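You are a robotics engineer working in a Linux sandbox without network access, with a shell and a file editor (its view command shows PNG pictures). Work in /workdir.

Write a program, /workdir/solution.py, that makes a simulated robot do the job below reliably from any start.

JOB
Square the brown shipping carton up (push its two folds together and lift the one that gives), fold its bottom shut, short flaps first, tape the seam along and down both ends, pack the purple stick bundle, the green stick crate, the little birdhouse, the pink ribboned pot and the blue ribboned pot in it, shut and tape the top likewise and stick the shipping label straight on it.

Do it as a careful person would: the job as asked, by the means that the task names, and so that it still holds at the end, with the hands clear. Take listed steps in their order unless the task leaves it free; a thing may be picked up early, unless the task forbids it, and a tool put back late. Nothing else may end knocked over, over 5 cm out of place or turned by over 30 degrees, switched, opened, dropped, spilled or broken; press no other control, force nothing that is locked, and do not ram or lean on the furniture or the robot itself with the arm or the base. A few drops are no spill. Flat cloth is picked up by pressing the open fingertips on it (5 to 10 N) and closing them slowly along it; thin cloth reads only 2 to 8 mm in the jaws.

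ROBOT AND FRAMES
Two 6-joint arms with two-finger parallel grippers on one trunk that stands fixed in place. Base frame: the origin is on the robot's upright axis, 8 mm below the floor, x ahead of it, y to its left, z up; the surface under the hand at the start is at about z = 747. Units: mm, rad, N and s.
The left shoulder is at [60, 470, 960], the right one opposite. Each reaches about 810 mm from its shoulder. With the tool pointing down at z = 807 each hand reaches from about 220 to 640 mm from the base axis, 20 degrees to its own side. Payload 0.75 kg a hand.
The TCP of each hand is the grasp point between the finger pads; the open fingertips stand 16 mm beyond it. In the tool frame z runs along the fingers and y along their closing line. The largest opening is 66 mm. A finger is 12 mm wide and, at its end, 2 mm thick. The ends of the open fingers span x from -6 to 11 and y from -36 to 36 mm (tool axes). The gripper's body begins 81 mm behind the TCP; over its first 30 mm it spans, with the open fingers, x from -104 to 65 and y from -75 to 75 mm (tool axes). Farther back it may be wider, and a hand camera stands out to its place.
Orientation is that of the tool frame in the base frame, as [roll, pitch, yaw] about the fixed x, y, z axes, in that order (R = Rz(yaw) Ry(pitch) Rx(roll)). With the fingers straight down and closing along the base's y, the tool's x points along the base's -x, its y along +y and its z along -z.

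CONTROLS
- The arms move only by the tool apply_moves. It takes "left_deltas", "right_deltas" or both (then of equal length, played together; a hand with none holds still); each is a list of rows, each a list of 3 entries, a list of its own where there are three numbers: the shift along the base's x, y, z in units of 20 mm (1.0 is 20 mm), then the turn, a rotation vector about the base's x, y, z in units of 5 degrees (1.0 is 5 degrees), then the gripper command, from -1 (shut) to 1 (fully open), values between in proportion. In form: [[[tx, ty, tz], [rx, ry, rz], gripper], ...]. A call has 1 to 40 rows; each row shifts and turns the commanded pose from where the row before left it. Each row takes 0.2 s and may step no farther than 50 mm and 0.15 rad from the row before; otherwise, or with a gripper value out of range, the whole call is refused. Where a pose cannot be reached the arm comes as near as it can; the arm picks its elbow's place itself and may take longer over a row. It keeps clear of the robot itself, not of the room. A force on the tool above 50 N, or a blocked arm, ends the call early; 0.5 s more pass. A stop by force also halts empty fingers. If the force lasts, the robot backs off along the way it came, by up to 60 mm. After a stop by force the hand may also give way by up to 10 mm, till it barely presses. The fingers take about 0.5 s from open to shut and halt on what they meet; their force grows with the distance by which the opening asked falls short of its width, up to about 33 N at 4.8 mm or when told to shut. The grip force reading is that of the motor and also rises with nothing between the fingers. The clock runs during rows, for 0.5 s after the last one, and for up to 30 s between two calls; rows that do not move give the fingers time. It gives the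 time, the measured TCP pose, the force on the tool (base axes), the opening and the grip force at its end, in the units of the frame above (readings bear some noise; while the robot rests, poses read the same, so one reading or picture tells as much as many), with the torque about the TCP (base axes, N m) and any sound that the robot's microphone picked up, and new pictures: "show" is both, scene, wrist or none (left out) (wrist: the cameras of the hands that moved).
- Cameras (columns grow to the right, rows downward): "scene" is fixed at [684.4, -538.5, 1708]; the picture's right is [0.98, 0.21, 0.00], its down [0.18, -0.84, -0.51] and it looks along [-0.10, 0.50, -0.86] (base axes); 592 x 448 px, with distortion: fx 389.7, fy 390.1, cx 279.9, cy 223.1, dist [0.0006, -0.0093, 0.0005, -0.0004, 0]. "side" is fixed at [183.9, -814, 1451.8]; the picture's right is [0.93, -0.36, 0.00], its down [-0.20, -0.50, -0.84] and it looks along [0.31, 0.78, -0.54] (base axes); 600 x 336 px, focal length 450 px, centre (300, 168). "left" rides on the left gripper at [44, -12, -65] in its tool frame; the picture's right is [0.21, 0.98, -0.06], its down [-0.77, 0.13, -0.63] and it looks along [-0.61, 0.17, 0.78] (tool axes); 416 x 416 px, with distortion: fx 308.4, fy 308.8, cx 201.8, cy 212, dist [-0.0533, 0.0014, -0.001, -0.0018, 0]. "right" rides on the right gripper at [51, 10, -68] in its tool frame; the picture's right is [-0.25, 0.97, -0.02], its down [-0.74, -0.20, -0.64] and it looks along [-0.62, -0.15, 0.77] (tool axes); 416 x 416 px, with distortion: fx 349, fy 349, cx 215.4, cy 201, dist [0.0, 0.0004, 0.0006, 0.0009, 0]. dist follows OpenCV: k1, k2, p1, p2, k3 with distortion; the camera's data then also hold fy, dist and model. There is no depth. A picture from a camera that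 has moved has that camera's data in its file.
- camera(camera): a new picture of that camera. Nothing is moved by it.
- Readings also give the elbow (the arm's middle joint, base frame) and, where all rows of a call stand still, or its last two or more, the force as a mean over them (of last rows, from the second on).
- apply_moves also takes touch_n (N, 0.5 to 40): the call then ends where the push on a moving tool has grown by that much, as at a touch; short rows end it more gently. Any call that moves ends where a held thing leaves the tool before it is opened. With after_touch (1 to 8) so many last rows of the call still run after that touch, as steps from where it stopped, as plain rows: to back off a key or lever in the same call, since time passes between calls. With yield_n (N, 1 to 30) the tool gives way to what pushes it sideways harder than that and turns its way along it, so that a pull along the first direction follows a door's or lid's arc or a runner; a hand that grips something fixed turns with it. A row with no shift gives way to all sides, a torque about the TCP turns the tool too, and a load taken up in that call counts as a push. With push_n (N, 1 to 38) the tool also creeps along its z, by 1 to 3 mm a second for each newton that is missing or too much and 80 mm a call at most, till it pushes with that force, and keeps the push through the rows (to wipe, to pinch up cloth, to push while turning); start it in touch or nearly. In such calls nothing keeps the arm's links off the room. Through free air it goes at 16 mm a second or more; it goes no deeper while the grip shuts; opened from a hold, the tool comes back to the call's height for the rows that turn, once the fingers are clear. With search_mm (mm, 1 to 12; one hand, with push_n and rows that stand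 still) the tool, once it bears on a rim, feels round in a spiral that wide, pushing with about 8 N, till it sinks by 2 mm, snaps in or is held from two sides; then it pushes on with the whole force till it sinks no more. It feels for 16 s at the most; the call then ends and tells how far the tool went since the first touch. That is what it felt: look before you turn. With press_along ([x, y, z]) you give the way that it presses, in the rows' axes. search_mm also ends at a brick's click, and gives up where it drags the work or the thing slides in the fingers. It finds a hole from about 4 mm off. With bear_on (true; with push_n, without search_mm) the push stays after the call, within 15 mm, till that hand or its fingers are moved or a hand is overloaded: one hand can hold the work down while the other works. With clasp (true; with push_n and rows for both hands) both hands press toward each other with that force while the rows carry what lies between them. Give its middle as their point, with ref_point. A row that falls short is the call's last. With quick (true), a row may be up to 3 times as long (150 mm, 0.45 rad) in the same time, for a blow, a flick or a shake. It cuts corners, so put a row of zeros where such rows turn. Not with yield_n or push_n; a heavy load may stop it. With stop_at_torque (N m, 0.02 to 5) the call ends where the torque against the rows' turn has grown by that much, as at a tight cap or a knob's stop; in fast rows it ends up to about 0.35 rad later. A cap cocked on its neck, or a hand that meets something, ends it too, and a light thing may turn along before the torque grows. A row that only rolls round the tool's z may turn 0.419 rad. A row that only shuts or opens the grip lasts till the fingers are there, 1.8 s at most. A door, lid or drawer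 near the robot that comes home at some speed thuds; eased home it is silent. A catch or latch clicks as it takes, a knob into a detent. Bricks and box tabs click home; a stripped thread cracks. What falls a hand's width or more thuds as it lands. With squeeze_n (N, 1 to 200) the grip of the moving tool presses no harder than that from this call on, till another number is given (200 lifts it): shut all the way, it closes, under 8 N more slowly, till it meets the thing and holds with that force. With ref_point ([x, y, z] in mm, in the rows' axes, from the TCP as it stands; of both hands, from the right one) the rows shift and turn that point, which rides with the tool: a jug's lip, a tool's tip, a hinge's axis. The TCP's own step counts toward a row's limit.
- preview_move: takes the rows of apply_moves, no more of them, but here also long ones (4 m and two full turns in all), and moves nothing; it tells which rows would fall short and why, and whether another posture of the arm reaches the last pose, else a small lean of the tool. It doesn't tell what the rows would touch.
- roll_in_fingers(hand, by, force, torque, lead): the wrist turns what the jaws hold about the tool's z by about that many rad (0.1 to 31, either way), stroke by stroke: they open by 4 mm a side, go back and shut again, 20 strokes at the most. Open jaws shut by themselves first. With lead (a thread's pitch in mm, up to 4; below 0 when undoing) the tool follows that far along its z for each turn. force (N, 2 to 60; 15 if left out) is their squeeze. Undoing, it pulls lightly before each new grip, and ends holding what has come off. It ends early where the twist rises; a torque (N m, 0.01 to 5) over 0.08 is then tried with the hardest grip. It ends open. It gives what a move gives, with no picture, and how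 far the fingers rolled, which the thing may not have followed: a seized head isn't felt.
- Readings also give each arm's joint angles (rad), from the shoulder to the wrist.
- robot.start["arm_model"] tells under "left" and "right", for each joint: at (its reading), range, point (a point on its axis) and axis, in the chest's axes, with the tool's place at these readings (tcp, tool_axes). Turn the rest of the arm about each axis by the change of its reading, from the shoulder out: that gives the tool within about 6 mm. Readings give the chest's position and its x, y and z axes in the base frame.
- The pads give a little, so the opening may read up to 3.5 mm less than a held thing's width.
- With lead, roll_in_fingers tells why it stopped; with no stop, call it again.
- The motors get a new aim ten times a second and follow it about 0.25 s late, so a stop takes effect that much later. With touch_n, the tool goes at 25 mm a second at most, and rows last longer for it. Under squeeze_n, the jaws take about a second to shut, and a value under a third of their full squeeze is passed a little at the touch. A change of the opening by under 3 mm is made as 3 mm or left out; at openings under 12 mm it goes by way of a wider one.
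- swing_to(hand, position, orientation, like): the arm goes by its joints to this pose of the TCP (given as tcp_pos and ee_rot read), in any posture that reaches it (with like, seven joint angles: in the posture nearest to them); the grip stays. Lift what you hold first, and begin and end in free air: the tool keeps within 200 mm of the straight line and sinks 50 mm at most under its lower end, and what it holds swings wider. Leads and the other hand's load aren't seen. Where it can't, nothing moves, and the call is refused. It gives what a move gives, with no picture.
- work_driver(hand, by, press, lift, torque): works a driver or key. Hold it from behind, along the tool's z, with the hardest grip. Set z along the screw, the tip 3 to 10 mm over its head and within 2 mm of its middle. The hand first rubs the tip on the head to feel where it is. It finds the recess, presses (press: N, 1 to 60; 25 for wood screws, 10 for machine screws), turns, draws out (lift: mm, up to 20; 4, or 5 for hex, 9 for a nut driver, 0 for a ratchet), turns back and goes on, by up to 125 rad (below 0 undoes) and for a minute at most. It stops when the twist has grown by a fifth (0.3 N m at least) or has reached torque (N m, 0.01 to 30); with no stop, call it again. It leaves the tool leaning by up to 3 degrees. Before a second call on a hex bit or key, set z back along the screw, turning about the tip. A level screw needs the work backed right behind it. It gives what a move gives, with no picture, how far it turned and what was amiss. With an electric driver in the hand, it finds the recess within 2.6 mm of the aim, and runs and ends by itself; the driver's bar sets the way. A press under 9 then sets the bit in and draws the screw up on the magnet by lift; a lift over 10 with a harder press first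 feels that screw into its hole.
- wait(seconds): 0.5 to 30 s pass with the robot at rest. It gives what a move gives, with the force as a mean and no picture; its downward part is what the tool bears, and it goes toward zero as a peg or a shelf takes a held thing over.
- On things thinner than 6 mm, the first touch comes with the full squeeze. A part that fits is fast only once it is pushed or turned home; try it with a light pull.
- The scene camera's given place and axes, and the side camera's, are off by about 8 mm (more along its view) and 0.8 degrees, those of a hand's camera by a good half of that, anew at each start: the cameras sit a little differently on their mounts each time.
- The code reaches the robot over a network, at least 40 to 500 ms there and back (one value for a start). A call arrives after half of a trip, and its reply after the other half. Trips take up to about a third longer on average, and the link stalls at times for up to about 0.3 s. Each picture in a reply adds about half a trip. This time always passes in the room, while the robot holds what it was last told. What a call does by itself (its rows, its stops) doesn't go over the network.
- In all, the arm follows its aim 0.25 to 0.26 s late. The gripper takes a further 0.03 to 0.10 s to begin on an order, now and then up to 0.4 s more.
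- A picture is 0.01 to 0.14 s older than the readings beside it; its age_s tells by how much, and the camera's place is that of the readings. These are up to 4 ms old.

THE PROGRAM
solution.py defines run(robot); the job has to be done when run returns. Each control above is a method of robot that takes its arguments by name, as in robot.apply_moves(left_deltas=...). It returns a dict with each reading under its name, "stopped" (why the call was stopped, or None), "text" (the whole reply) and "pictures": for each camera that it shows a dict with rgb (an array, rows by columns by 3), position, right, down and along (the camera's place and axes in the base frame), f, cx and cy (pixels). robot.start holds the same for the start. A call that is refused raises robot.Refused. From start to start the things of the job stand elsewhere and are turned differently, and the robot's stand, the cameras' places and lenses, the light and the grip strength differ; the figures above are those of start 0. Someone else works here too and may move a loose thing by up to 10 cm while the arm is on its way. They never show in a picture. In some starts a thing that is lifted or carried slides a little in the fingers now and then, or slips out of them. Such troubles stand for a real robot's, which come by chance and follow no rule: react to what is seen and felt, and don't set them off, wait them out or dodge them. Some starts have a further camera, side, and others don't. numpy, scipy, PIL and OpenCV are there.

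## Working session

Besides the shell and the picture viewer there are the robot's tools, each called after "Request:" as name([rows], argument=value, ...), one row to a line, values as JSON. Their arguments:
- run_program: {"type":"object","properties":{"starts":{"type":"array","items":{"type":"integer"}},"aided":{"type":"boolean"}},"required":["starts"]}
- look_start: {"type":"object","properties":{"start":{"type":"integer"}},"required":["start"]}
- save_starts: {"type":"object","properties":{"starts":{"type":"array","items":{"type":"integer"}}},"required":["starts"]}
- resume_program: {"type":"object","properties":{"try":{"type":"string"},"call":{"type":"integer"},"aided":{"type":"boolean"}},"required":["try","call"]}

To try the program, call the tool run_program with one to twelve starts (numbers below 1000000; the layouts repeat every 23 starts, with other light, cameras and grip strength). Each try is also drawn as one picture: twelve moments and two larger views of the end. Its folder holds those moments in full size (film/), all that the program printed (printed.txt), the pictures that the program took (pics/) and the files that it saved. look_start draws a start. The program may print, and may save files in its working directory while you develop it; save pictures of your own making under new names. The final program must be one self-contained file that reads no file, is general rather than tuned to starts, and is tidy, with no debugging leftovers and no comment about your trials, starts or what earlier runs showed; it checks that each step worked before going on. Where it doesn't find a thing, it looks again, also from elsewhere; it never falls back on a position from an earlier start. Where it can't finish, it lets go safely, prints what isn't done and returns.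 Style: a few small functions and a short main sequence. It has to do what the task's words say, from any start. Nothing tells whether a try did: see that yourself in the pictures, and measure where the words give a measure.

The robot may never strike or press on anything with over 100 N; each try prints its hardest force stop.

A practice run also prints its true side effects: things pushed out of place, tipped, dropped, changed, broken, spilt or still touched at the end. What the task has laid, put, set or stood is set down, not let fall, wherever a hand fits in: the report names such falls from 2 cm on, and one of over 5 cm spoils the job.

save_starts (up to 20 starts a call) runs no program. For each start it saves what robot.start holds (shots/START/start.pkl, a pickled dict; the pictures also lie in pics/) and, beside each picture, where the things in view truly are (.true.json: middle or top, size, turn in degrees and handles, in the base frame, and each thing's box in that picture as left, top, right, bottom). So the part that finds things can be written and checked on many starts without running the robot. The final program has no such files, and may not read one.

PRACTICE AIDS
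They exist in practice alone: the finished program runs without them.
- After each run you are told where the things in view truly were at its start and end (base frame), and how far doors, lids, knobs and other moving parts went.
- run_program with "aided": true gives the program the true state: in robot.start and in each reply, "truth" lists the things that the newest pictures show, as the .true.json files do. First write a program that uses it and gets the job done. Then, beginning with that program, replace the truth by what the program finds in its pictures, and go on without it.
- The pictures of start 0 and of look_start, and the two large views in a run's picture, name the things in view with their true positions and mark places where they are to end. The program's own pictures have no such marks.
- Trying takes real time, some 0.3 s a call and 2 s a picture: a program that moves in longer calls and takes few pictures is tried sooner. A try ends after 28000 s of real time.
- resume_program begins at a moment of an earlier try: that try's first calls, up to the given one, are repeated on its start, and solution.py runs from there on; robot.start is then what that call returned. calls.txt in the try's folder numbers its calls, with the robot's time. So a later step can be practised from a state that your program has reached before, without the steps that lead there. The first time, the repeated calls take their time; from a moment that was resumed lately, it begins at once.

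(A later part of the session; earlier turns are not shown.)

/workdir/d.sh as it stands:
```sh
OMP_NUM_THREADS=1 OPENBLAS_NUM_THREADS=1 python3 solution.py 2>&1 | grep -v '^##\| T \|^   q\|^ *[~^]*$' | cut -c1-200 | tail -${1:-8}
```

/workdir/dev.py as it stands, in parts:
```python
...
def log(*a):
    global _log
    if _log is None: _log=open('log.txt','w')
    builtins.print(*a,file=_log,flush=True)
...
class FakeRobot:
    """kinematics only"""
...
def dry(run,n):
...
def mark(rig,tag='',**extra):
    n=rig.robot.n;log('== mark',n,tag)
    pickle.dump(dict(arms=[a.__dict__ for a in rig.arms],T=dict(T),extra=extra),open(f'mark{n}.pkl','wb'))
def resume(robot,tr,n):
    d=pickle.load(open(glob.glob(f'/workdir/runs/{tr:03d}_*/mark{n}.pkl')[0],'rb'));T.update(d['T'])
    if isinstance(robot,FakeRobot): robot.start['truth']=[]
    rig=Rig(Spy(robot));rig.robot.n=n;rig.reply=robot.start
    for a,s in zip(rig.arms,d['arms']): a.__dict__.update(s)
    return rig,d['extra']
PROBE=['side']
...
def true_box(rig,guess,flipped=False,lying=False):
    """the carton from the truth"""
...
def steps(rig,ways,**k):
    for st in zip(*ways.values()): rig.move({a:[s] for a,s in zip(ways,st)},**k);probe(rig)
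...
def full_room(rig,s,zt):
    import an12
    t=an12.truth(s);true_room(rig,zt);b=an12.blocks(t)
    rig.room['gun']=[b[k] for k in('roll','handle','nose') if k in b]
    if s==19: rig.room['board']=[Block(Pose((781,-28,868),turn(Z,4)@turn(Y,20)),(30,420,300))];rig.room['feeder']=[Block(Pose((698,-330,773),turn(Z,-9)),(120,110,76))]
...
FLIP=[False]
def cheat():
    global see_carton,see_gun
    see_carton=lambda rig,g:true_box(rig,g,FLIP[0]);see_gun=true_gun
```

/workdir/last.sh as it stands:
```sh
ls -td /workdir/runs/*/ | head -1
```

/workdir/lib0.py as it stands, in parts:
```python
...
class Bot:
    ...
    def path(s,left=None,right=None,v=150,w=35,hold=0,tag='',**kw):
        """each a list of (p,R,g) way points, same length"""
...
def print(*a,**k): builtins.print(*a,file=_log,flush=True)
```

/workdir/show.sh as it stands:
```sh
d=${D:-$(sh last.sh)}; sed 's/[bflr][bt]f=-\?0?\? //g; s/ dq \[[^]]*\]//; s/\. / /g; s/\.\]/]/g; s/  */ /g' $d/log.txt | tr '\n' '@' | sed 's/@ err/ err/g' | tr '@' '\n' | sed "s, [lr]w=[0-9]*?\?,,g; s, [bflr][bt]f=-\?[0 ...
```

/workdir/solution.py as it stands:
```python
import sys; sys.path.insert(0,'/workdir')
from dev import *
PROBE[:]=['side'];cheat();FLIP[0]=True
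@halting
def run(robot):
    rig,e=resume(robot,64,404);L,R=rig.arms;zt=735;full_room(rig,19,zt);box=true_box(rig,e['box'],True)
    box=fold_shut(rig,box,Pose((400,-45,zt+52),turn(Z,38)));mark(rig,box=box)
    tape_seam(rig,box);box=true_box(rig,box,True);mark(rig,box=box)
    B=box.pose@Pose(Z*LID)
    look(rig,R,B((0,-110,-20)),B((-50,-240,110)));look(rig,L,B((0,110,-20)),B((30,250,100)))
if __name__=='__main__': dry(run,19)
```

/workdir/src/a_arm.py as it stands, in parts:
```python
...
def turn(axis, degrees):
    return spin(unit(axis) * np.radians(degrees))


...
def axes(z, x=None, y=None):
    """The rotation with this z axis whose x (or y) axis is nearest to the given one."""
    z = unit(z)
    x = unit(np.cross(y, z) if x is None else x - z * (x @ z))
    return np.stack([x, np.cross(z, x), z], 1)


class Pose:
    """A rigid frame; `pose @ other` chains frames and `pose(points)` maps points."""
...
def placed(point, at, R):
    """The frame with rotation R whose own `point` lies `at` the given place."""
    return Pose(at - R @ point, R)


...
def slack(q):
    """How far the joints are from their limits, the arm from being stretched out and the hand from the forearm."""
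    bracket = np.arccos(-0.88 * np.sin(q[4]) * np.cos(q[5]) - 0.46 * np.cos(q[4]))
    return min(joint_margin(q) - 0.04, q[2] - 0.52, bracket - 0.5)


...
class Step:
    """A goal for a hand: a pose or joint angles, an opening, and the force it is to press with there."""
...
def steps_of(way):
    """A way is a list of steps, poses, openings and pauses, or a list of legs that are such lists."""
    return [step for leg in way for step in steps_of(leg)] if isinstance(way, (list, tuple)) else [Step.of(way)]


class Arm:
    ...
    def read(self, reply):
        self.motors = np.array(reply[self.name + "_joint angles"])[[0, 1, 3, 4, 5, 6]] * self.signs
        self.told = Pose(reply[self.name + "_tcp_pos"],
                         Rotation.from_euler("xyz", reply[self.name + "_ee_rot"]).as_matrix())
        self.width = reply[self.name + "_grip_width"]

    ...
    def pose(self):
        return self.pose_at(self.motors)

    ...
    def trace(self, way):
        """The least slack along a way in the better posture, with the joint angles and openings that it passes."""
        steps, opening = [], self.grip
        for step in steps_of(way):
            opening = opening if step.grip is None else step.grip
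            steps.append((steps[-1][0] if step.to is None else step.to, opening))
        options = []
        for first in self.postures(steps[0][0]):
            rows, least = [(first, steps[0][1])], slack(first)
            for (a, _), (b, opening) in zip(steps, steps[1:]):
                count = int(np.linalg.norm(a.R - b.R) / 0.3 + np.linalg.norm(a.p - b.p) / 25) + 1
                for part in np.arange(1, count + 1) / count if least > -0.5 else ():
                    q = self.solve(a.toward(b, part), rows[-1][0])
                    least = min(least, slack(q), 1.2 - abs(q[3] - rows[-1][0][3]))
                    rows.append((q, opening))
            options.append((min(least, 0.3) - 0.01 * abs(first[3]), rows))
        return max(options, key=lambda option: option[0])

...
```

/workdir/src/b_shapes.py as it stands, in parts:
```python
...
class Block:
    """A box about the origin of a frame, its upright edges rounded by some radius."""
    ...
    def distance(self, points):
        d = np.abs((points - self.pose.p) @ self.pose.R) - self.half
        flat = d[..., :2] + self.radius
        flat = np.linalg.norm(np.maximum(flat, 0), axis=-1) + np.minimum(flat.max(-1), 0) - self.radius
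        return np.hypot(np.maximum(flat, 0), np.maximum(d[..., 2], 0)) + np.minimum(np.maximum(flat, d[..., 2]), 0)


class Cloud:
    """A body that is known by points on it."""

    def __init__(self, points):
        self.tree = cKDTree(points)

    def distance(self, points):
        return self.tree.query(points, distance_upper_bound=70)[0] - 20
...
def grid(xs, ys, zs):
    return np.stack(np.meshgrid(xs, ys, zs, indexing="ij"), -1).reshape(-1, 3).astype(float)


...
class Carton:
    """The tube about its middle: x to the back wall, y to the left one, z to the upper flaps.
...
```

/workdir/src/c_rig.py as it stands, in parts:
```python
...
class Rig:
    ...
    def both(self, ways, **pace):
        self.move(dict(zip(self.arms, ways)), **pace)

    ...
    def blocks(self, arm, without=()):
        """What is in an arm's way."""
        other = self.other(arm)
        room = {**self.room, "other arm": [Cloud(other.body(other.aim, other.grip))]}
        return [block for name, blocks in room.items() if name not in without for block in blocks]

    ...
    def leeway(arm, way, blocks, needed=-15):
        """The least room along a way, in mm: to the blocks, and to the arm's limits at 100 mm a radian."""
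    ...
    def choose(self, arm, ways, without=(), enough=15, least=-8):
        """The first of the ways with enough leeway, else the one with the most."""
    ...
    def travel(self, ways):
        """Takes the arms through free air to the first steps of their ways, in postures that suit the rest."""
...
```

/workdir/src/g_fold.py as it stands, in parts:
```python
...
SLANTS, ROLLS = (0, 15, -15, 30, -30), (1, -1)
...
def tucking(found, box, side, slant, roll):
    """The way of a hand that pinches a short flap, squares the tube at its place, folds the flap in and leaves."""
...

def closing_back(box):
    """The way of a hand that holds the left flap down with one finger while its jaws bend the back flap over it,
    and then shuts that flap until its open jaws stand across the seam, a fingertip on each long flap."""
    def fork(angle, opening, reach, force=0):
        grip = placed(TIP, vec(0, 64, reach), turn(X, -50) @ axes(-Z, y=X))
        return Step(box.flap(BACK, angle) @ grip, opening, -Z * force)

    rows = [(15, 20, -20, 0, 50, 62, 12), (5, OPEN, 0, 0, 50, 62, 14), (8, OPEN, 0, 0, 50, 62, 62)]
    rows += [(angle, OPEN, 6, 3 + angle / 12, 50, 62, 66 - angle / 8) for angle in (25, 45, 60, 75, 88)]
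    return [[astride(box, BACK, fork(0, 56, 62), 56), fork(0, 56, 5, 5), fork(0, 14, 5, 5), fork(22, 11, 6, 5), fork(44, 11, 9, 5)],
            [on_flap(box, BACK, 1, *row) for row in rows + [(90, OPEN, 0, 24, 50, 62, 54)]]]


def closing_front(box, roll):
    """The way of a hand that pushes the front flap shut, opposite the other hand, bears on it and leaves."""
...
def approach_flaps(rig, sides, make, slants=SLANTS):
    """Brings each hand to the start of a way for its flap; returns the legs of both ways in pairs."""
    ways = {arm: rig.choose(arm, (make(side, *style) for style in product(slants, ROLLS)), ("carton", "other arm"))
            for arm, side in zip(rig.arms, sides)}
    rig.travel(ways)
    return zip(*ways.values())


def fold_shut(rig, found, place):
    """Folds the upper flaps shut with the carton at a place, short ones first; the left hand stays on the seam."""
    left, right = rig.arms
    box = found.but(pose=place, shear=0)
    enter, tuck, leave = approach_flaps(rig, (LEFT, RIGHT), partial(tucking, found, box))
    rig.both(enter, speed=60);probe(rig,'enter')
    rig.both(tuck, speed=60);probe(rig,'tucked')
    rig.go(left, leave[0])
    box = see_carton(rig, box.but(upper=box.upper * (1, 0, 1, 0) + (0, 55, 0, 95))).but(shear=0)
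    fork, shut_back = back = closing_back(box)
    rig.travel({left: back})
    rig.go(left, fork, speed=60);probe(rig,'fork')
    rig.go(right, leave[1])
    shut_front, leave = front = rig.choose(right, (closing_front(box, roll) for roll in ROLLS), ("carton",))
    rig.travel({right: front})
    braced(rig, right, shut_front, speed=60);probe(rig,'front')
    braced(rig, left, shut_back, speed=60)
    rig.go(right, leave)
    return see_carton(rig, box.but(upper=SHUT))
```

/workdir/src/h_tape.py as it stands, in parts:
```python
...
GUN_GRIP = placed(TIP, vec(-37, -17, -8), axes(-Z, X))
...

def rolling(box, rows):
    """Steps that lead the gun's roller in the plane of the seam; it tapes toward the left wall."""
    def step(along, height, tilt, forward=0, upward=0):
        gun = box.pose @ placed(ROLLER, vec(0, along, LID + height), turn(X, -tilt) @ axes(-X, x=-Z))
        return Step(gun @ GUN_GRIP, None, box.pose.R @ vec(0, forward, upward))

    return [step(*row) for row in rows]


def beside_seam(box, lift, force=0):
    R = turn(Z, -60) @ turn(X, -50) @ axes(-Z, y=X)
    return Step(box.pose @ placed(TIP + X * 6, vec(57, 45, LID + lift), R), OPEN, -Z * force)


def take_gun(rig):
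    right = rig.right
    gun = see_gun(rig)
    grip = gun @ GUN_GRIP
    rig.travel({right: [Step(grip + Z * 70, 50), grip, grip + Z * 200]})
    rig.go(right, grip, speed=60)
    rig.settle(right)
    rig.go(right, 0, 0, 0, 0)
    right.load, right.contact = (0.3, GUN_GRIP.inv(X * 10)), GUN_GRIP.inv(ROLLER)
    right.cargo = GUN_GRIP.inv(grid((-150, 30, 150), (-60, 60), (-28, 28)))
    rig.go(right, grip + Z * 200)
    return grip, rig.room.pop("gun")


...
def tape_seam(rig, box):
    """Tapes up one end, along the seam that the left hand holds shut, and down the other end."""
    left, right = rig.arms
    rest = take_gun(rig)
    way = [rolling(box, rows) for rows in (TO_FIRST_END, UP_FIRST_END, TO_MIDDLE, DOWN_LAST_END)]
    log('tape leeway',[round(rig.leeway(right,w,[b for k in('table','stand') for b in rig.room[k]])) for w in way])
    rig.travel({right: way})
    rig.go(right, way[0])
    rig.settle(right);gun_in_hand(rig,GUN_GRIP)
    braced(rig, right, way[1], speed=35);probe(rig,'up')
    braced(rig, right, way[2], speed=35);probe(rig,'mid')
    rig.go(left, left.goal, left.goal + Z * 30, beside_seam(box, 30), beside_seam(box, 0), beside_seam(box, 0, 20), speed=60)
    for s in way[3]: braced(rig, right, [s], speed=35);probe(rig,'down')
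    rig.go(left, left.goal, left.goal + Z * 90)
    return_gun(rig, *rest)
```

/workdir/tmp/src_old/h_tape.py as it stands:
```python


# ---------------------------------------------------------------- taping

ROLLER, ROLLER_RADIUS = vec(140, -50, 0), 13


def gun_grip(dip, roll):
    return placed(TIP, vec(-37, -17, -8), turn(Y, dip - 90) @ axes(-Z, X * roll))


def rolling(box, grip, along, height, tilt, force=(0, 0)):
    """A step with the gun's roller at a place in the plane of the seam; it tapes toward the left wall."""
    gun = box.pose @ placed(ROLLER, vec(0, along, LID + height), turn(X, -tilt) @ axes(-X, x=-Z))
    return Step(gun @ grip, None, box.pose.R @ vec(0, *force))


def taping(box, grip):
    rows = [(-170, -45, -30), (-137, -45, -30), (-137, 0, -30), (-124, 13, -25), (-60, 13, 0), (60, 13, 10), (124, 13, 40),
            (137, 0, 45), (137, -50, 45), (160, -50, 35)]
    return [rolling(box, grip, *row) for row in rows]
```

```bash
cd /workdir && python3 - <<'E'
s=open('src/a_arm.py').read()
s=s.replace("least = min(least, slack(q), 1.2 - abs(q[3] - rows[-1][0][3]))","least = min(least, slack(q), 1.5 * q[4] * np.sign(first[4]) - 0.1, 1.2 - abs(q[3] - rows[-1][0][3]))")
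s=s.replace("rows, least = [(first, steps[0][1])], slack(first)","rows, least = [(first, steps[0][1])], min(slack(first), 1.5 * abs(first[4]) - 0.1)")
open('src/a_arm.py','w').write(s)
s=open('src/g_fold.py').read()
s=s.replace("def closing_back(box):","def closing_back(box, slant):").replace("turn(X, -50) @ axes(-Z, y=X))","turn(X, -slant) @ axes(-Z, y=X))").replace(" 50, 62, "," slant, 62, ")
open('src/g_fold.py','w').write(s)
E
cat > tmp/t.py <<'E'
import sys; sys.path.insert(0,'/workdir')
from dev import *
rig,e=resume(FakeRobot(19),64,404);L,R=rig.arms;zt=735;full_room(rig,19,zt)
for k in GOODS: rig.room.pop(k)
bl=lambda a:rig.blocks(a,('carton','other arm','gun'))
for h in(136,52):
 print(h)
 for c in((360,-45),(400,-45),(400,0),(400,-90),(370,20)):
  for yaw in(20,30,38,46):
    box=Carton(Pose((*c,zt+h),turn(Z,yaw)),upper=(-40*(h<100),)*4)
    f=lambda a,ws:round(max(rig.leeway(a,w,bl(a),-60) for w in ws))
    print(c,yaw,'tuck',[f(a,[tucking(box,box,s,*p) for p in product(SLANTS,ROLLS)]) for a,s in((L,LEFT),(R,RIGHT))],'back',[f(L,[closing_back(box,s)]) for s in(35,42,50,58,65)],'front',f(R,[closing_front(box,r) for r in ROLLS]),'tape',[f(R,[rolling(box,r)]) for r in(TO_FIRST_END+UP_FIRST_END+TO_MIDDLE,DOWN_LAST_END)])
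E
cd /tmp/dry && python3 /workdir/tmp/t.py
```

```text
136
(360, -45) 20 tuck [30, 30] back [30, 26, -58, 16, 28] front 30 tape [30, -32]
(360, -45) 30 tuck [30, 30] back [30, 30, -17, 1, 15] front 30 tape [30, 29]
(360, -45) 38 tuck [30, 30] back [30, 30, 5, -60, -8] front 30 tape [29, 29]
(360, -45) 46 tuck [30, 30] back [30, 30, 20, 21, 21] front 29 tape [29, 29]
(400, -45) 20 tuck [29, 30] back [30, 24, -47, 17, 28] front 30 tape [30, -32]
(400, -45) 30 tuck [23, 30] back [30, 30, -6, 1, 21] front 30 tape [29, 29]
(400, -45) 38 tuck [26, 30] back [30, 30, 10, -27, 0] front 29 tape [29, 29]
(400, -45) 46 tuck [30, 30] back [30, 30, 14, 9, 9] front 29 tape [29, 29]
(400, 0) 20 tuck [30, 30] back [30, 13, -21, 28, 28] front 30 tape [30, -32]
(400, 0) 30 tuck [30, 30] back [30, 29, -171, 13, 28] front 30 tape [30, -32]
(400, 0) 38 tuck [30, 28] back [30, 30, -34, -5, 13] front 30 tape [29, 29]
(400, 0) 46 tuck [30, 1] back [30, 30, 3, -2, -4] front 29 tape [29, 29]
(400, -90) 20 tuck [-17, 30] back [30, 30, 2, 5, 28] front 30 tape [30, 20]
(400, -90) 30 tuck [-32, 30] back [30, 30, 17, -48, 8] front 30 tape [29, 29]
(400, -90) 38 tuck [-32, 30] back [30, 30, 19, -40, -165] front 29 tape [29, 29]
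(400, -90) 46 tuck [-2, 30] back [30, 30, 26, 18, 20] front 29 tape [29, 29]
(370, 20) 20 tuck [30, 30] back [30, 8, 0, 28, 28] front 30 tape [30, -33]
(370, 20) 30 tuck [30, 30] back [30, 25, -178, 17, 28] front 30 tape [30, -32]
(370, 20) 38 tuck [30, 30] back [30, 30, -201, -16, 12] front 30 tape [29, 4]
(370, 20) 46 tuck [30, 15] back [30, 30, 1, 2, 0] front 29 tape [29, 29]
52
(360, -45) 20 tuck [30, 30] back [25, -178, 12, 28, 29] front -9 tape [30, -32]
(360, -45) 30 tuck [30, 30] back [30, -28, 1, 21, 29] front -4 tape [30, 3]
(360, -45) 38 tuck [30, 30] back [30, -3, -31, 19, 30] front 23 tape [29, 3]
(360, -45) 46 tuck [30, 30] back [30, 15, -12, 16, 28] front 29 tape [29, 3]
(400, -45) 20 tuck [30, 30] back [28, -167, 9, 28, 28] front 1 tape [30, -32]
(400, -45) 30 tuck [30, 30] back [30, 7, 1, 22, 29] front 9 tape [30, 3]
(400, -45) 38 tuck [30, 30] back [30, 11, -27, 13, 29] front 29 tape [29, 3]
(400, -45) 46 tuck [30, 30] back [30, 12, -57, 10, 30] front 29 tape [29, 3]
(400, 0) 20 tuck [30, 30] back [16, -170, 22, 28, 28] front 9 tape [30, -32]
(400, 0) 30 tuck [30, 30] back [26, -190, 12, 28, 29] front 5 tape [30, -13]
(400, 0) 38 tuck [30, 30] back [30, -22, -6, 23, 29] front 28 tape [29, 3]
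(400, 0) 46 tuck [30, 22] back [29, -1, -8, 19, 30] front 29 tape [29, 3]
(400, -90) 20 tuck [27, 30] back [30, 12, -14, 28, 28] front 2 tape [30, 11]
(400, -90) 30 tuck [6, 30] back [30, 21, -189, 9, 29] front 17 tape [29, 3]
(400, -90) 38 tuck [18, 30] back [30, 21, -24, 4, 29] front 29 tape [29, 3]
(400, -90) 46 tuck [29, 30] back [30, 25, -1, 4, 30] front 29 tape [29, 3]
(370, 20) 20 tuck [30, 30] back [2, -24, 28, 28, 29] front 10 tape [30, -32]
(370, 20) 30 tuck [30, 30] back [17, -198, 17, 29, 29] front 4 tape [30, -32]
(370, 20) 38 tuck [30, 30] back [21, -54, -7, 29, 29] front 18 tape [30, 3]
(370, 20) 46 tuck [30, 26] back [21, 0, -1, 24, 28] front 29 tape [29, 3]
```

```bash
cd /workdir && python3 - <<'E'
s=open('src/g_fold.py').read()
s=s.replace("    fork, shut_back = back = closing_back(box)\n","    fork, shut_back = back = rig.choose(left, (closing_back(box, slant) for slant in (50, 45, 40, 35, 58, 64)), (\"carton\", \"other arm\"), 22)\n")
open('src/g_fold.py','w').write(s)
s=open('src/h_tape.py').read()
s=s.replace('''def beside_seam(box, lift, force=0):
    R = turn(Z, -60) @ turn(X, -50) @ axes(-Z, y=X)
    return Step(box.pose @ placed(TIP + X * 6, vec(57, 45, LID + lift), R), OPEN, -Z * force)
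''','''def stepping_aside(box, start, slant):
    """The way of the hand on the seam to a place beside it, out of the gun's path."""
    beside = box.pose @ placed(TIP + X * 6, vec(57, 45, LID), turn(Z, -60) @ turn(X, -slant) @ axes(-Z, y=X))
    return [start, start + Z * 30, beside + Z * 30, beside, Step(beside, OPEN, -20 * Z)]
''')
s=s.replace("rig.go(left, left.goal, left.goal + Z * 30, beside_seam(box, 30), beside_seam(box, 0), beside_seam(box, 0, 20), speed=60)","rig.go(left, rig.choose(left, (stepping_aside(box, left.goal, s) for s in (50, 42, 58)), (\"carton\", \"other arm\")), speed=60)")
open('src/h_tape.py','w').write(s)
E
sh d.sh
```

```text
== mark 416 
tape leeway [-7, -7, 30, 3]
== mark 442 
```

```bash
cd /workdir && cat cam.py zoom.py an12.py; ls runs/053_start19/*.pkl | head -20 | tr '\n' ' '
```

```text
import numpy as np,cv2
def project(p,P):
    P=np.asarray(P,float);d=P-np.asarray(p['position'])
    z=d@np.asarray(p['along']);x=d@np.asarray(p['right'])/z;y=d@np.asarray(p['down'])/z
    if 'dist' in p:
        k1,k2,p1,p2,k3=p['dist'];r=x*x+y*y;s=1+k1*r+k2*r*r+k3*r**3
        x,y=x*s+2*p1*x*y+p2*(r+2*x*x),y*s+p1*(r+2*y*y)+2*p2*x*y
    return np.stack([p['cx']+p['f']*x,p['cy']+p.get('fy',p['f'])*y],-1)
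def ortho(p,z,x0=100,x1=1000,y0=-700,y1=600,res=2):
    X,Y=np.meshgrid(np.arange(x1,x0,-res),np.arange(y1,y0,-res),indexing='ij')
    uv=project(p,np.stack([X,Y,np.full(X.shape,z)],-1)).astype(np.float32)
    return cv2.remap(p['rgb'],uv[...,0],uv[...,1],cv2.INTER_LINEAR)
"""zoom.py cam radius x y z [calls...]: crops of the newest try about a point"""
import sys,glob,pickle,subprocess,os,numpy as np,cv2
from cam import project
d=os.environ.get('D') or subprocess.getoutput('sh last.sh');cam=sys.argv[1];r=float(sys.argv[2]);P=np.array(sys.argv[3:6],float);out=[]
for c in cam.split(','):
  for f in sorted(glob.glob(d+f'/c*_{c}.pkl'),key=lambda f:int(f.split('/c')[-1].split('_')[0])):
    n=f.split('/c')[-1].split('_')[0]
    if sys.argv[6:] and str(int(n)) not in sys.argv[6:]: continue
    p=pickle.load(open(f,'rb'))['pic'];u,v=project(p,P);s=200/(r*p['f']/np.linalg.norm(P-p['position']))
    im=cv2.warpAffine(p['rgb'][...,::-1],np.array([[s,0,200-s*u],[0,s,200-s*v]]),(400,400),flags=cv2.INTER_CUBIC);cv2.putText(im,n,(3,14),0,.5,(0,255,255));out.append(im)
k=min(4,len(out));out+=[out[0]*0]*(-len(out)%k)
cv2.imwrite('tmp/m.png',np.vstack([np.hstack(out[i:i+k]) for i in range(0,len(out),k)]))
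from dev import *
import json
def truth(s):
    T={}
    for f in glob.glob(f'/workdir/shots/{s}/pics/*.true.json'):
        d=json.load(open(f))
        for t in (d if isinstance(d,list) else d['things']): T[t['name'].replace('brown shipping carton ','').replace('brown shipping ','')]=t
    return T
def blocks(T):
    out={}
    for k,t in T.items():
        if k.split()[-1] in('bundle','crate','birdhouse','pot'): out[k]=Block(Pose(t['centre'],turn(Z,t['yaw'])),t['size'],24 if 'pot' in k else 0)
    if 'red tape gun' in T:
        g=T['red tape gun'];G=Pose(g['centre'],turn(Z,g['yaw']))
        out['roll']=Block(G@Pose((30,7,0)),(110,110,56),55);out['handle']=Block(G@Pose((-93,-17,0)),(120,24,34));out['nose']=Block(G@Pose((112,-33,0),turn(Z,-32)),(92,36,56),12)
    return out
if __name__=='__main__':
  for s in range(23):
    T=truth(s);c=T['carton'];F=Pose((*c['centre'][:2],c['foot_top_z'][0]),turn(Z,c['yaw']+90));b=list(blocks(T).values())
    l=[clearance((F@placed(TIP,vec(a,128,1),turn(X,-8)@DOWN))(hand_points(0)),b) for a in(-38,0,38)]
    r=[clearance((F@placed(vec(0,-33,16),vec(a,-296,3),turn(X,16)@DOWN))(hand_points(66)),b) for a in(-38,0,38)]
    g=T.get('red tape gun',{});lb=T.get('shipping label',{})
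    print(s,len(b),F.p,round(F.yaw),'L',np.round(l),'R',np.round(r),'gun',g.get('centre'),g.get('yaw'),'label',lb.get('centre'),lb.get('yaw'),{k[:5]:t['tilt'] for k,t in T.items() if t.get('tilt')})
runs/053_start19/c188_right.pkl runs/053_start19/c190_right.pkl runs/053_start19/c198_right.pkl runs/053_start19/c204_side.pkl runs/053_start19/c205_scene.pkl runs/053_start19/c206_right.pkl runs/053_start19/c208_side.pkl runs/053_start19/c209_scene.pkl runs/053_start19/c210_right.pkl runs/053_start19/c212_side.pkl runs/053_start19/c213_scene.pkl runs/053_start19/c214_right.pkl runs/053_start19/c216_side.pkl runs/053_start19/c217_scene.pkl runs/053_start19/c218_right.pkl runs/053_start19/c220_side.pkl runs/053_start19/c221_scene.pkl runs/053_start19/c222_right.pkl runs/053_start19/c224_side.pkl runs/053_start19/c225_scene.pkl 
```

```bash
cd /workdir && python3 - <<'E'
s=open('src/b_shapes.py').read()
s=s.replace('''np.minimum(np.maximum(flat, d[..., 2]), 0)

''','''np.minimum(np.maximum(flat, d[..., 2]), 0)

    def outline(self, *levels):
        """Points round the block at levels from -1 (its foot) to 1 (its top)."""
        angles = np.radians(np.arange(0, 360, 30 if self.radius else 45))
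        ways = np.stack([np.cos(angles), np.sin(angles), 0 * angles], 1)
        ring = np.sign(ways.round(3)) * (self.half - self.radius) + ways * self.radius
        return self.pose(np.vstack([ring + Z * self.half * level for level in levels]))

''',1)
open('src/b_shapes.py','w').write(s)
s=open('src/h_tape.py').read()
s=s.replace('''def rolling(''','''def gun_parts(gun):
    """The roll, the handle and the nose."""
    return [Block(gun @ Pose((30, 7, 0)), (110, 110, 56), 55), Block(gun @ Pose((-93, -17, 0)), (120, 24, 34)),
            Block(gun @ Pose((112, -33, 0), turn(Z, -32)), (92, 36, 56), 12)]


def rolling(''')
s=s.replace("GUN_GRIP.inv(grid((-150, 30, 150), (-60, 60), (-28, 28)))","np.vstack([part.outline(-1, 1) for part in gun_parts(GUN_GRIP.inv)])")
open('src/h_tape.py','w').write(s)
E
sh d.sh
```

```text
== mark 416 
tape leeway [29, 30, 30, 3]
== mark 442 
```

Request:
resume_program(try="064_start19", call=404, aided=true)

```text
start 19: the program ran to its end; ended at 582 s after 34 calls; force stops 1, the hardest at 50 N; side effects: pc gun is still touched; picture: runs/065_start19/film.png
truly, at the start (base frame, mm): brown shipping carton middle [426.0, 81.0, 737.0], turned -95.0 degrees; purple stick bundle middle [285.0, 307.0, 747.0], turned -72.0 degrees; brown shipping carton inside top [381.0, 85.0, 824.0], turned -95.0 degrees; green stick crate middle [371.0, 316.0, 751.0], turned -141.0 degrees; little birdhouse middle [620.0, -34.0, 766.0], turned -118.0 degrees; pink ribboned pot middle [599.0, 199.0, 766.0], turned 133.0 degrees; blue ribboned pot middle [535.0, 296.0, 766.0], turned -168.0 degrees; shipping label middle [673.0, -326.0, 811.0], turned -99.0 degrees; brown shipping carton back wall middle [411.0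, -88.0, 747.0], turned to 178.0 degrees (shut 90.0, open 0.0); brown shipping carton back bottom flap middle [318.0, -80.0, 747.0], turned to 0.0 degrees (shut 90.0, open 0.0); brown shipping carton back top flap middle [505.0, -96.0, 747.0], turned to 0.0 degrees (shut 90.0, open 0.0); red tape gun middle [426.0, -342.0, 764.0], turned 0.0 degrees; brown shipping carton front bottom flap middle [332.0, 89.0, 737.0], turned to 0.0 degrees (shut 90.0, open 0.0); brown shipping carton front top flap middle [519.0, 74.0, 737.0], turned to 0.0 degrees (shut 90.0, open 0.0); brown shipping carton left wall middle [428.0, 116.0, 744.0], turned to 2.0 degrees (shut 90.0, open 0.0); brown shipping carton left bottom flap middle [339.0, 124.0, 744.0], turned to 0.0 degrees (shut 90.0, open 0.0)
truly, at the end (base frame, mm): brown shipping carton middle [466.0, -16.0, 788.0], turned -28.0 degrees; green stick crate middle [438.0, -107.0, 757.0], turned -46.0 degrees; little birdhouse middle [620.0, -34.0, 766.0], turned -118.0 degrees; blue ribboned pot middle [467.0, -58.0, 772.0], turned -29.0 degrees; shipping label middle [673.0, -326.0, 811.0], turned -99.0 degrees; red tape gun middle [651.0, -218.0, 858.0], turned 153.0 degrees; brown shipping carton left wall middle [318.0, -35.0, 788.0], turned to 89.5 degrees (shut 90.0, open 0.0); brown shipping carton left top flap middle [351.0, -52.0, 856.0], turned to 60.9 degrees (shut 90.0, open 0.0); brown shipping carton front top flap middle [471.0, -7.0, 881.0], turned to -12.6 degrees (shut 90.0, open 0.0); brown shipping carton front bottom flap middle [446.0, -54.0, 737.0], turned to 90.0 degrees (shut 90.0, open 0.0); label feeder middle [698.0, -330.0, 773.0], turned -99.0 degrees; brown shipping carton right wall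 middle [533.0, -150.0, 788.0], turned to 89.5 degrees (shut 90.0, open 0.0); brown shipping carton right top flap middle [501.0, -133.0, 858.0], turned to 56.5 degrees (shut 90.0, open 0.0); brown shipping carton back wall middle [385.0, -169.0, 788.0], turned to 90.5 degrees (shut 90.0, open 0.0); brown shipping carton back top flap middle [372.0, -194.0, 871.0], turned to -40.2 degrees (shut 90.0, open 0.0); brown shipping carton right bottom flap middle [495.0, -130.0, 741.0], turned to 89.7 degrees (shut 90.0, open 0.0)
truly, parts that move: brown shipping carton back wall turns from 90 (shut) to 0 (open) degrees: 178 at the start, 90.5 to 178 on the way, 90.5 at the end; brown shipping carton back bottom flap turns from 90 (shut) to 0 (open) degrees: 0 at the start, 0 to 90.1 on the way, 90 at the end; brown shipping carton back top flap turns from 90 (shut) to 0 (open) degrees: 0 at the start, -60.9 to 0 on the way, -40.2 at the end; brown shipping carton front bottom flap turns from 90 (shut) to 0 (open) degrees: 0 at the start, 0 to 90.1 on the way, 90 at the end; brown shipping carton front top flap turns from 90 (shut) to 0 (open) degrees: 0 at the start, -41.9 to 0 on the way, -12.6 at the end; brown shipping carton left wall turns from 90 (shut) to 0 (open) degrees: 2 at the start, 2 to 89.5 on the way, 89.5 at the end; brown shipping carton left bottom flap turns from 90 (shut) to 0 (open) degrees: 0 at the start, 0 to 89.8 on the way, 89.7 at the end; brown shipping carton right top flap turns from 90 (shut) to 0 (open) degrees: -39.3 at the start, -39.3 to 98.4 on the way, 56.5 at the end
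```

```bash
cd /workdir && sh show.sh | sed 's/ .bf=[0-9]*?\?//g'
```

```text
 box moved [ 0 -0 0] res 1.0 yaw 35 [392 -37.5 787 ] shear -1 [-41.8 -37.4 -40.2 -39.3]
## 412 enter [463, 13, 788] -55.0 90 btf=-40 ftf=-42 ltf=-17 rtf=-14 bw=91 err [-1 0 1] [ 2 -2 1] [45.5, 45.2]
## 414 tucked [465, 11, 788] -53.0 90 btf=-40 ftf=-42? ltf=98 rtf=98 bw=91 err [-2 1 -3] [-3 -1 -4] [15.8, 15.2]
 box moved [-3.3 2.2 -0.8] res 1.0 yaw 37 [396.7 -42.8 787 ] shear -1 [-41.8 51.3 -40.2 98 ]
## 420 fork [469, -7, 788] -29.0 90 btf=-40 ftf=-22 ltf=54 rtf=74 bw=91 err [ 3 -13 40] [-3 -2 -3] [53.5, 15.5]
## 424 front [470, -7, 788] -29.0 90 btf=-61 ftf=-20 ltf=99 rtf=56 bw=90 err [ 2 -16 41] [ -1 -4 -10] [53.5, 0.0]
 box moved [ 28.8 -49.8 24.6] res 1.0 yaw 62 [425.5 -92.5 787 ] shear 0 [-12.6 60.9 -40.2 56.5]
== mark 428 
tape leeway [25, 29, 29, 3]
!! STOP call 438 stopped in row 1 (right hand): the force on the tool passed its limit at 50 N (the readings are from after the
HALT Halt() [16, 8, 68, 69, 25, 31]
```

View /workdir/tmp/m.png

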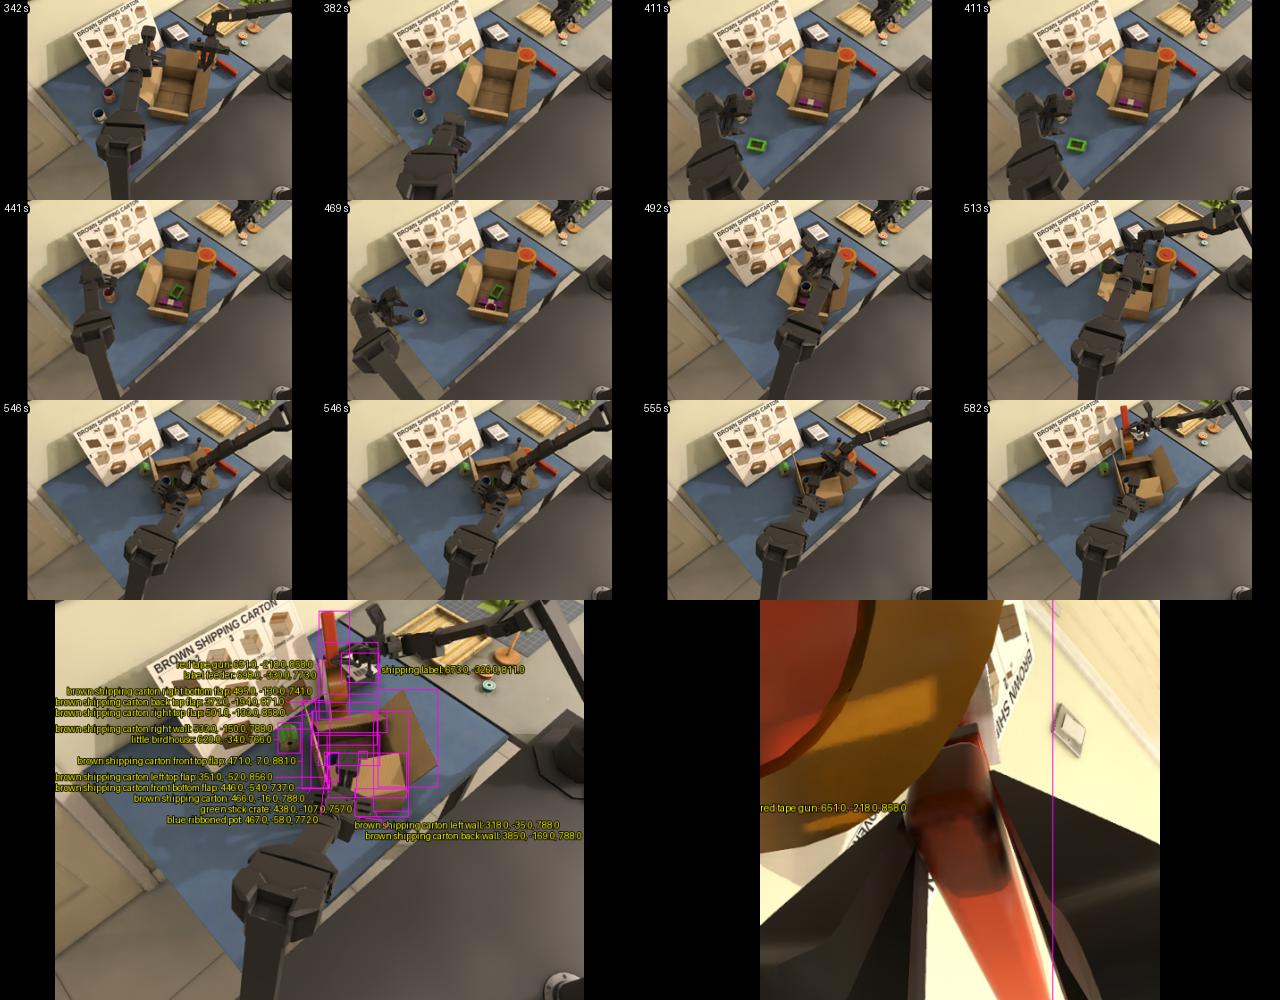

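```bash
cd /workdir && cat > solution.py <<'E'
import sys; sys.path.insert(0,'/workdir')
from dev import *
PROBE[:]=['side','scene'];cheat();FLIP[0]=True
@halting
def run(robot):
    rig,e=resume(robot,64,404);L,R=rig.arms;zt=735;full_room(rig,19,zt);found=true_box(rig,e['box'],True)
    box=found.but(pose=Pose((400,-45,zt+52),turn(Z,38)),shear=0)
    enter, tuck, leave = approach_flaps(rig, (LEFT, RIGHT), partial(tucking, found, box))
    rig.both(enter, speed=60);rig.both(tuck, speed=60);rig.go(L,leave[0]);box=true_box(rig,box,True);mark(rig,box=box,off=leave[1])
    log([rig.leeway(L,closing_back(box,s),rig.blocks(L,('carton','other arm'))) for s in(50,45,40,35,58,64)])
    w=closing_back(box,35);rig.travel({L:w});steps(rig,{L:steps_of(w[0])},speed=60)
if __name__=='__main__': dry(run,19)
E
sed -i "s/^    for k,t in T.items():\n        if k.split/XX/" dev.py; sh d.sh
```

```text
== mark 409 
[np.float64(-126.50669140727577), np.float64(-154.28437952881822), np.float64(19.589502856986424), np.float64(29.803025598175136), np.float64(13.28212945812409), np.float64(29.260402157592868)]
```

Request:
resume_program(try="064_start19", call=404, aided=true)

```text
start 19: the program ran to its end; ended at 532 s after 33 calls; force stops 0; side effects: pc carton is still touched; pc carton left top is still touched; pc carton right top is still touched; pc carton front top is still touched; picture: runs/066_start19/film.png
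truly, at the start (base frame, mm): brown shipping carton middle [426.0, 81.0, 737.0], turned -95.0 degrees; purple stick bundle middle [285.0, 307.0, 747.0], turned -72.0 degrees; brown shipping carton inside top [381.0, 85.0, 824.0], turned -95.0 degrees; green stick crate middle [371.0, 316.0, 751.0], turned -141.0 degrees; little birdhouse middle [620.0, -34.0, 766.0], turned -118.0 degrees; pink ribboned pot middle [599.0, 199.0, 766.0], turned 133.0 degrees; blue ribboned pot middle [535.0, 296.0, 766.0], turned -168.0 degrees; shipping label middle [673.0, -326.0, 811.0], turned -99.0 degrees; brown shipping carton back wall middle [411.0, -88.0, 747.0], turned to 178.0 degrees (shut 90.0, open 0.0); brown shipping carton back bottom flap middle [318.0, -80.0, 747.0], turned to 0.0 degrees (shut 90.0, open 0.0); brown shipping carton back top flap middle [505.0, -96.0, 747.0], turned to 0.0 degrees (shut 90.0, open 0.0); red tape gun middle [426.0, -342.0, 764.0], turned 0.0 degrees; brown shipping carton front bottom flap middle [332.0, 89.0, 737.0], turned to 0.0 degrees (shut 90.0, open 0.0); brown shipping carton front top flap middle [519.0, 74.0, 737.0], turned to 0.0 degrees (shut 90.0, open 0.0); brown shipping carton left wall middle [428.0, 116.0, 744.0], turned to 2.0 degrees (shut 90.0, open 0.0); brown shipping carton left bottom flap middle [339.0, 124.0, 744.0], turned to 0.0 degrees (shut 90.0, open 0.0)
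truly, at the end (base frame, mm): brown shipping carton middle [460.0, 11.0, 790.0], turned -51.0 degrees; purple stick bundle middle [377.0, -8.0, 756.0], turned -142.0 degrees; brown shipping carton inside top [393.0, -44.0, 745.0], turned -51.0 degrees; green stick crate middle [401.0, -68.0, 760.0], turned -68.0 degrees; little birdhouse middle [620.0, -34.0, 766.0], turned -118.0 degrees; pink ribboned pot middle [338.0, 26.0, 774.0], turned -67.0 degrees; blue ribboned pot middle [445.0, -32.0, 774.0], turned -51.0 degrees; shipping label middle [673.0, -326.0, 811.0], turned -99.0 degrees; brown shipping carton right top flap middle [442.0, -106.0, 831.0], turned to 99.5 degrees (shut 90.0, open 0.0); brown shipping carton front top flap middle [441.0, -2.0, 877.0], turned to 31.8 degrees (shut 90.0, open 0.0); brown shipping carton left top flap middle [344.0, 18.0, 837.0], turned to 87.6 degrees (shut 90.0, open 0.0); brown shipping carton right bottom flap middle [443.0, -107.0, 744.0], turned to 89.7 degrees (shut 90.0, open 0.0); brown shipping carton back wall middle [326.0, -100.0, 790.0], turned to 90.8 degrees (shut 90.0, open 0.0); brown shipping carton left wall middle [316.0, 50.0, 788.0], turned to 89.2 degrees (shut 90.0, open 0.0); brown shipping carton back bottom flap middle [360.0, -74.0, 739.0], turned to 90.0 degrees (shut 90.0, open 0.0); brown shipping carton front bottom flap middle [427.0, -17.0, 739.0], turned to 90.0 degrees (shut 90.0, open 0.0)
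truly, parts that move: brown shipping carton back wall turns from 90 (shut) to 0 (open) degrees: 178 at the start, 90.8 to 178 on the way, 90.8 at the end; brown shipping carton back bottom flap turns from 90 (shut) to 0 (open) degrees: 0 at the start, 0 to 90.1 on the way, 90 at the end; brown shipping carton back top flap turns from 90 (shut) to 0 (open) degrees: 0 at the start, -40.2 to 0 on the way, -40 at the end; brown shipping carton front bottom flap turns from 90 (shut) to 0 (open) degrees: 0 at the start, 0 to 90.1 on the way, 90 at the end; brown shipping carton front top flap turns from 90 (shut) to 0 (open) degrees: 0 at the start, -43.8 to 31.8 on the way, 31.8 at the end; brown shipping carton left wall turns from 90 (shut) to 0 (open) degrees: 2 at the start, 2 to 89.2 on the way, 89.2 at the end; brown shipping carton left bottom flap turns from 90 (shut) to 0 (open) degrees: 0 at the start, 0 to 89.8 on the way, 89.8 at the end; brown shipping carton left top flap turns from 90 (shut) to 0 (open) degrees: -37.4 at the start, -37.4 to 98.4 on the way, 87.6 at the end
```

```bash
cd /workdir && sh show.sh | sed 's/ .bf=[0-9]*?\?//g'; python3 zoom.py scene 200 440 0 870
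```

```text
 box moved [ 0 -0 0] res 1.0 yaw 35 [392 -37.5 787 ] shear -1 [-41.8 -37.4 -40.2 -39.3]
 box moved [-2.8 2.3 -0.7] res 1.0 yaw 37 [397.2 -42.7 787 ] shear -1 [-41.8 51.2 -40.2 97.7]
== mark 415 
[np.float64(-177.24239333630777), np.float64(-152.63496560971112), np.float64(17.692710804609188), np.float64(29.78405059933465), np.float64(14.352519696537321), np.float64(29.22135783240361
## 419 [466, 11, 788] -53.0 90 btf=-40 ftf=-42 ltf=51 rtf=98 bw=91 err [ 1 -0 -1] [-2 -2 -3] [56.1, 15.5]
## 422 [466, 11, 788] -53.0 90 btf=-40 ftf=-44 ltf=51 rtf=98 bw=91 err [2 1 3] [-2 -2 -3] [56.1, 15.5]
## 425 [464, 10, 788] -52.0 90 btf=-40 ftf=-24 ltf=51 rtf=98 bw=91 err [4 4 4] [-2 -2 -3] [56.8, 15.8]
## 428 [457, 12, 788] -49.0 90 btf=-40 ftf=-30 ltf=86 rtf=97 bw=91 err [-0 -1 3] [-3 -1 -3] [57.4, 15.5]
## 431 [458, 12, 788] -49.0 90 btf=-40 ftf=-15 ltf=84 rtf=97 bw=91 err [-1 -1 1] [-3 -1 -3] [16.2, 15.5]
## 434 [459, 11, 790] -50.0 90 btf=-40 ftf=8 ltf=86 rtf=99 bw=91 err [-0 0 3] [-3 -1 -3] [14.2, 15.5]
## 437 [460, 11, 790] -51.0 90 btf=-40 ftf=32 ltf=88 rtf=100 bw=91 err [ 2 -0 3] [-4 -1 -3] [12.5, 15.5]
```

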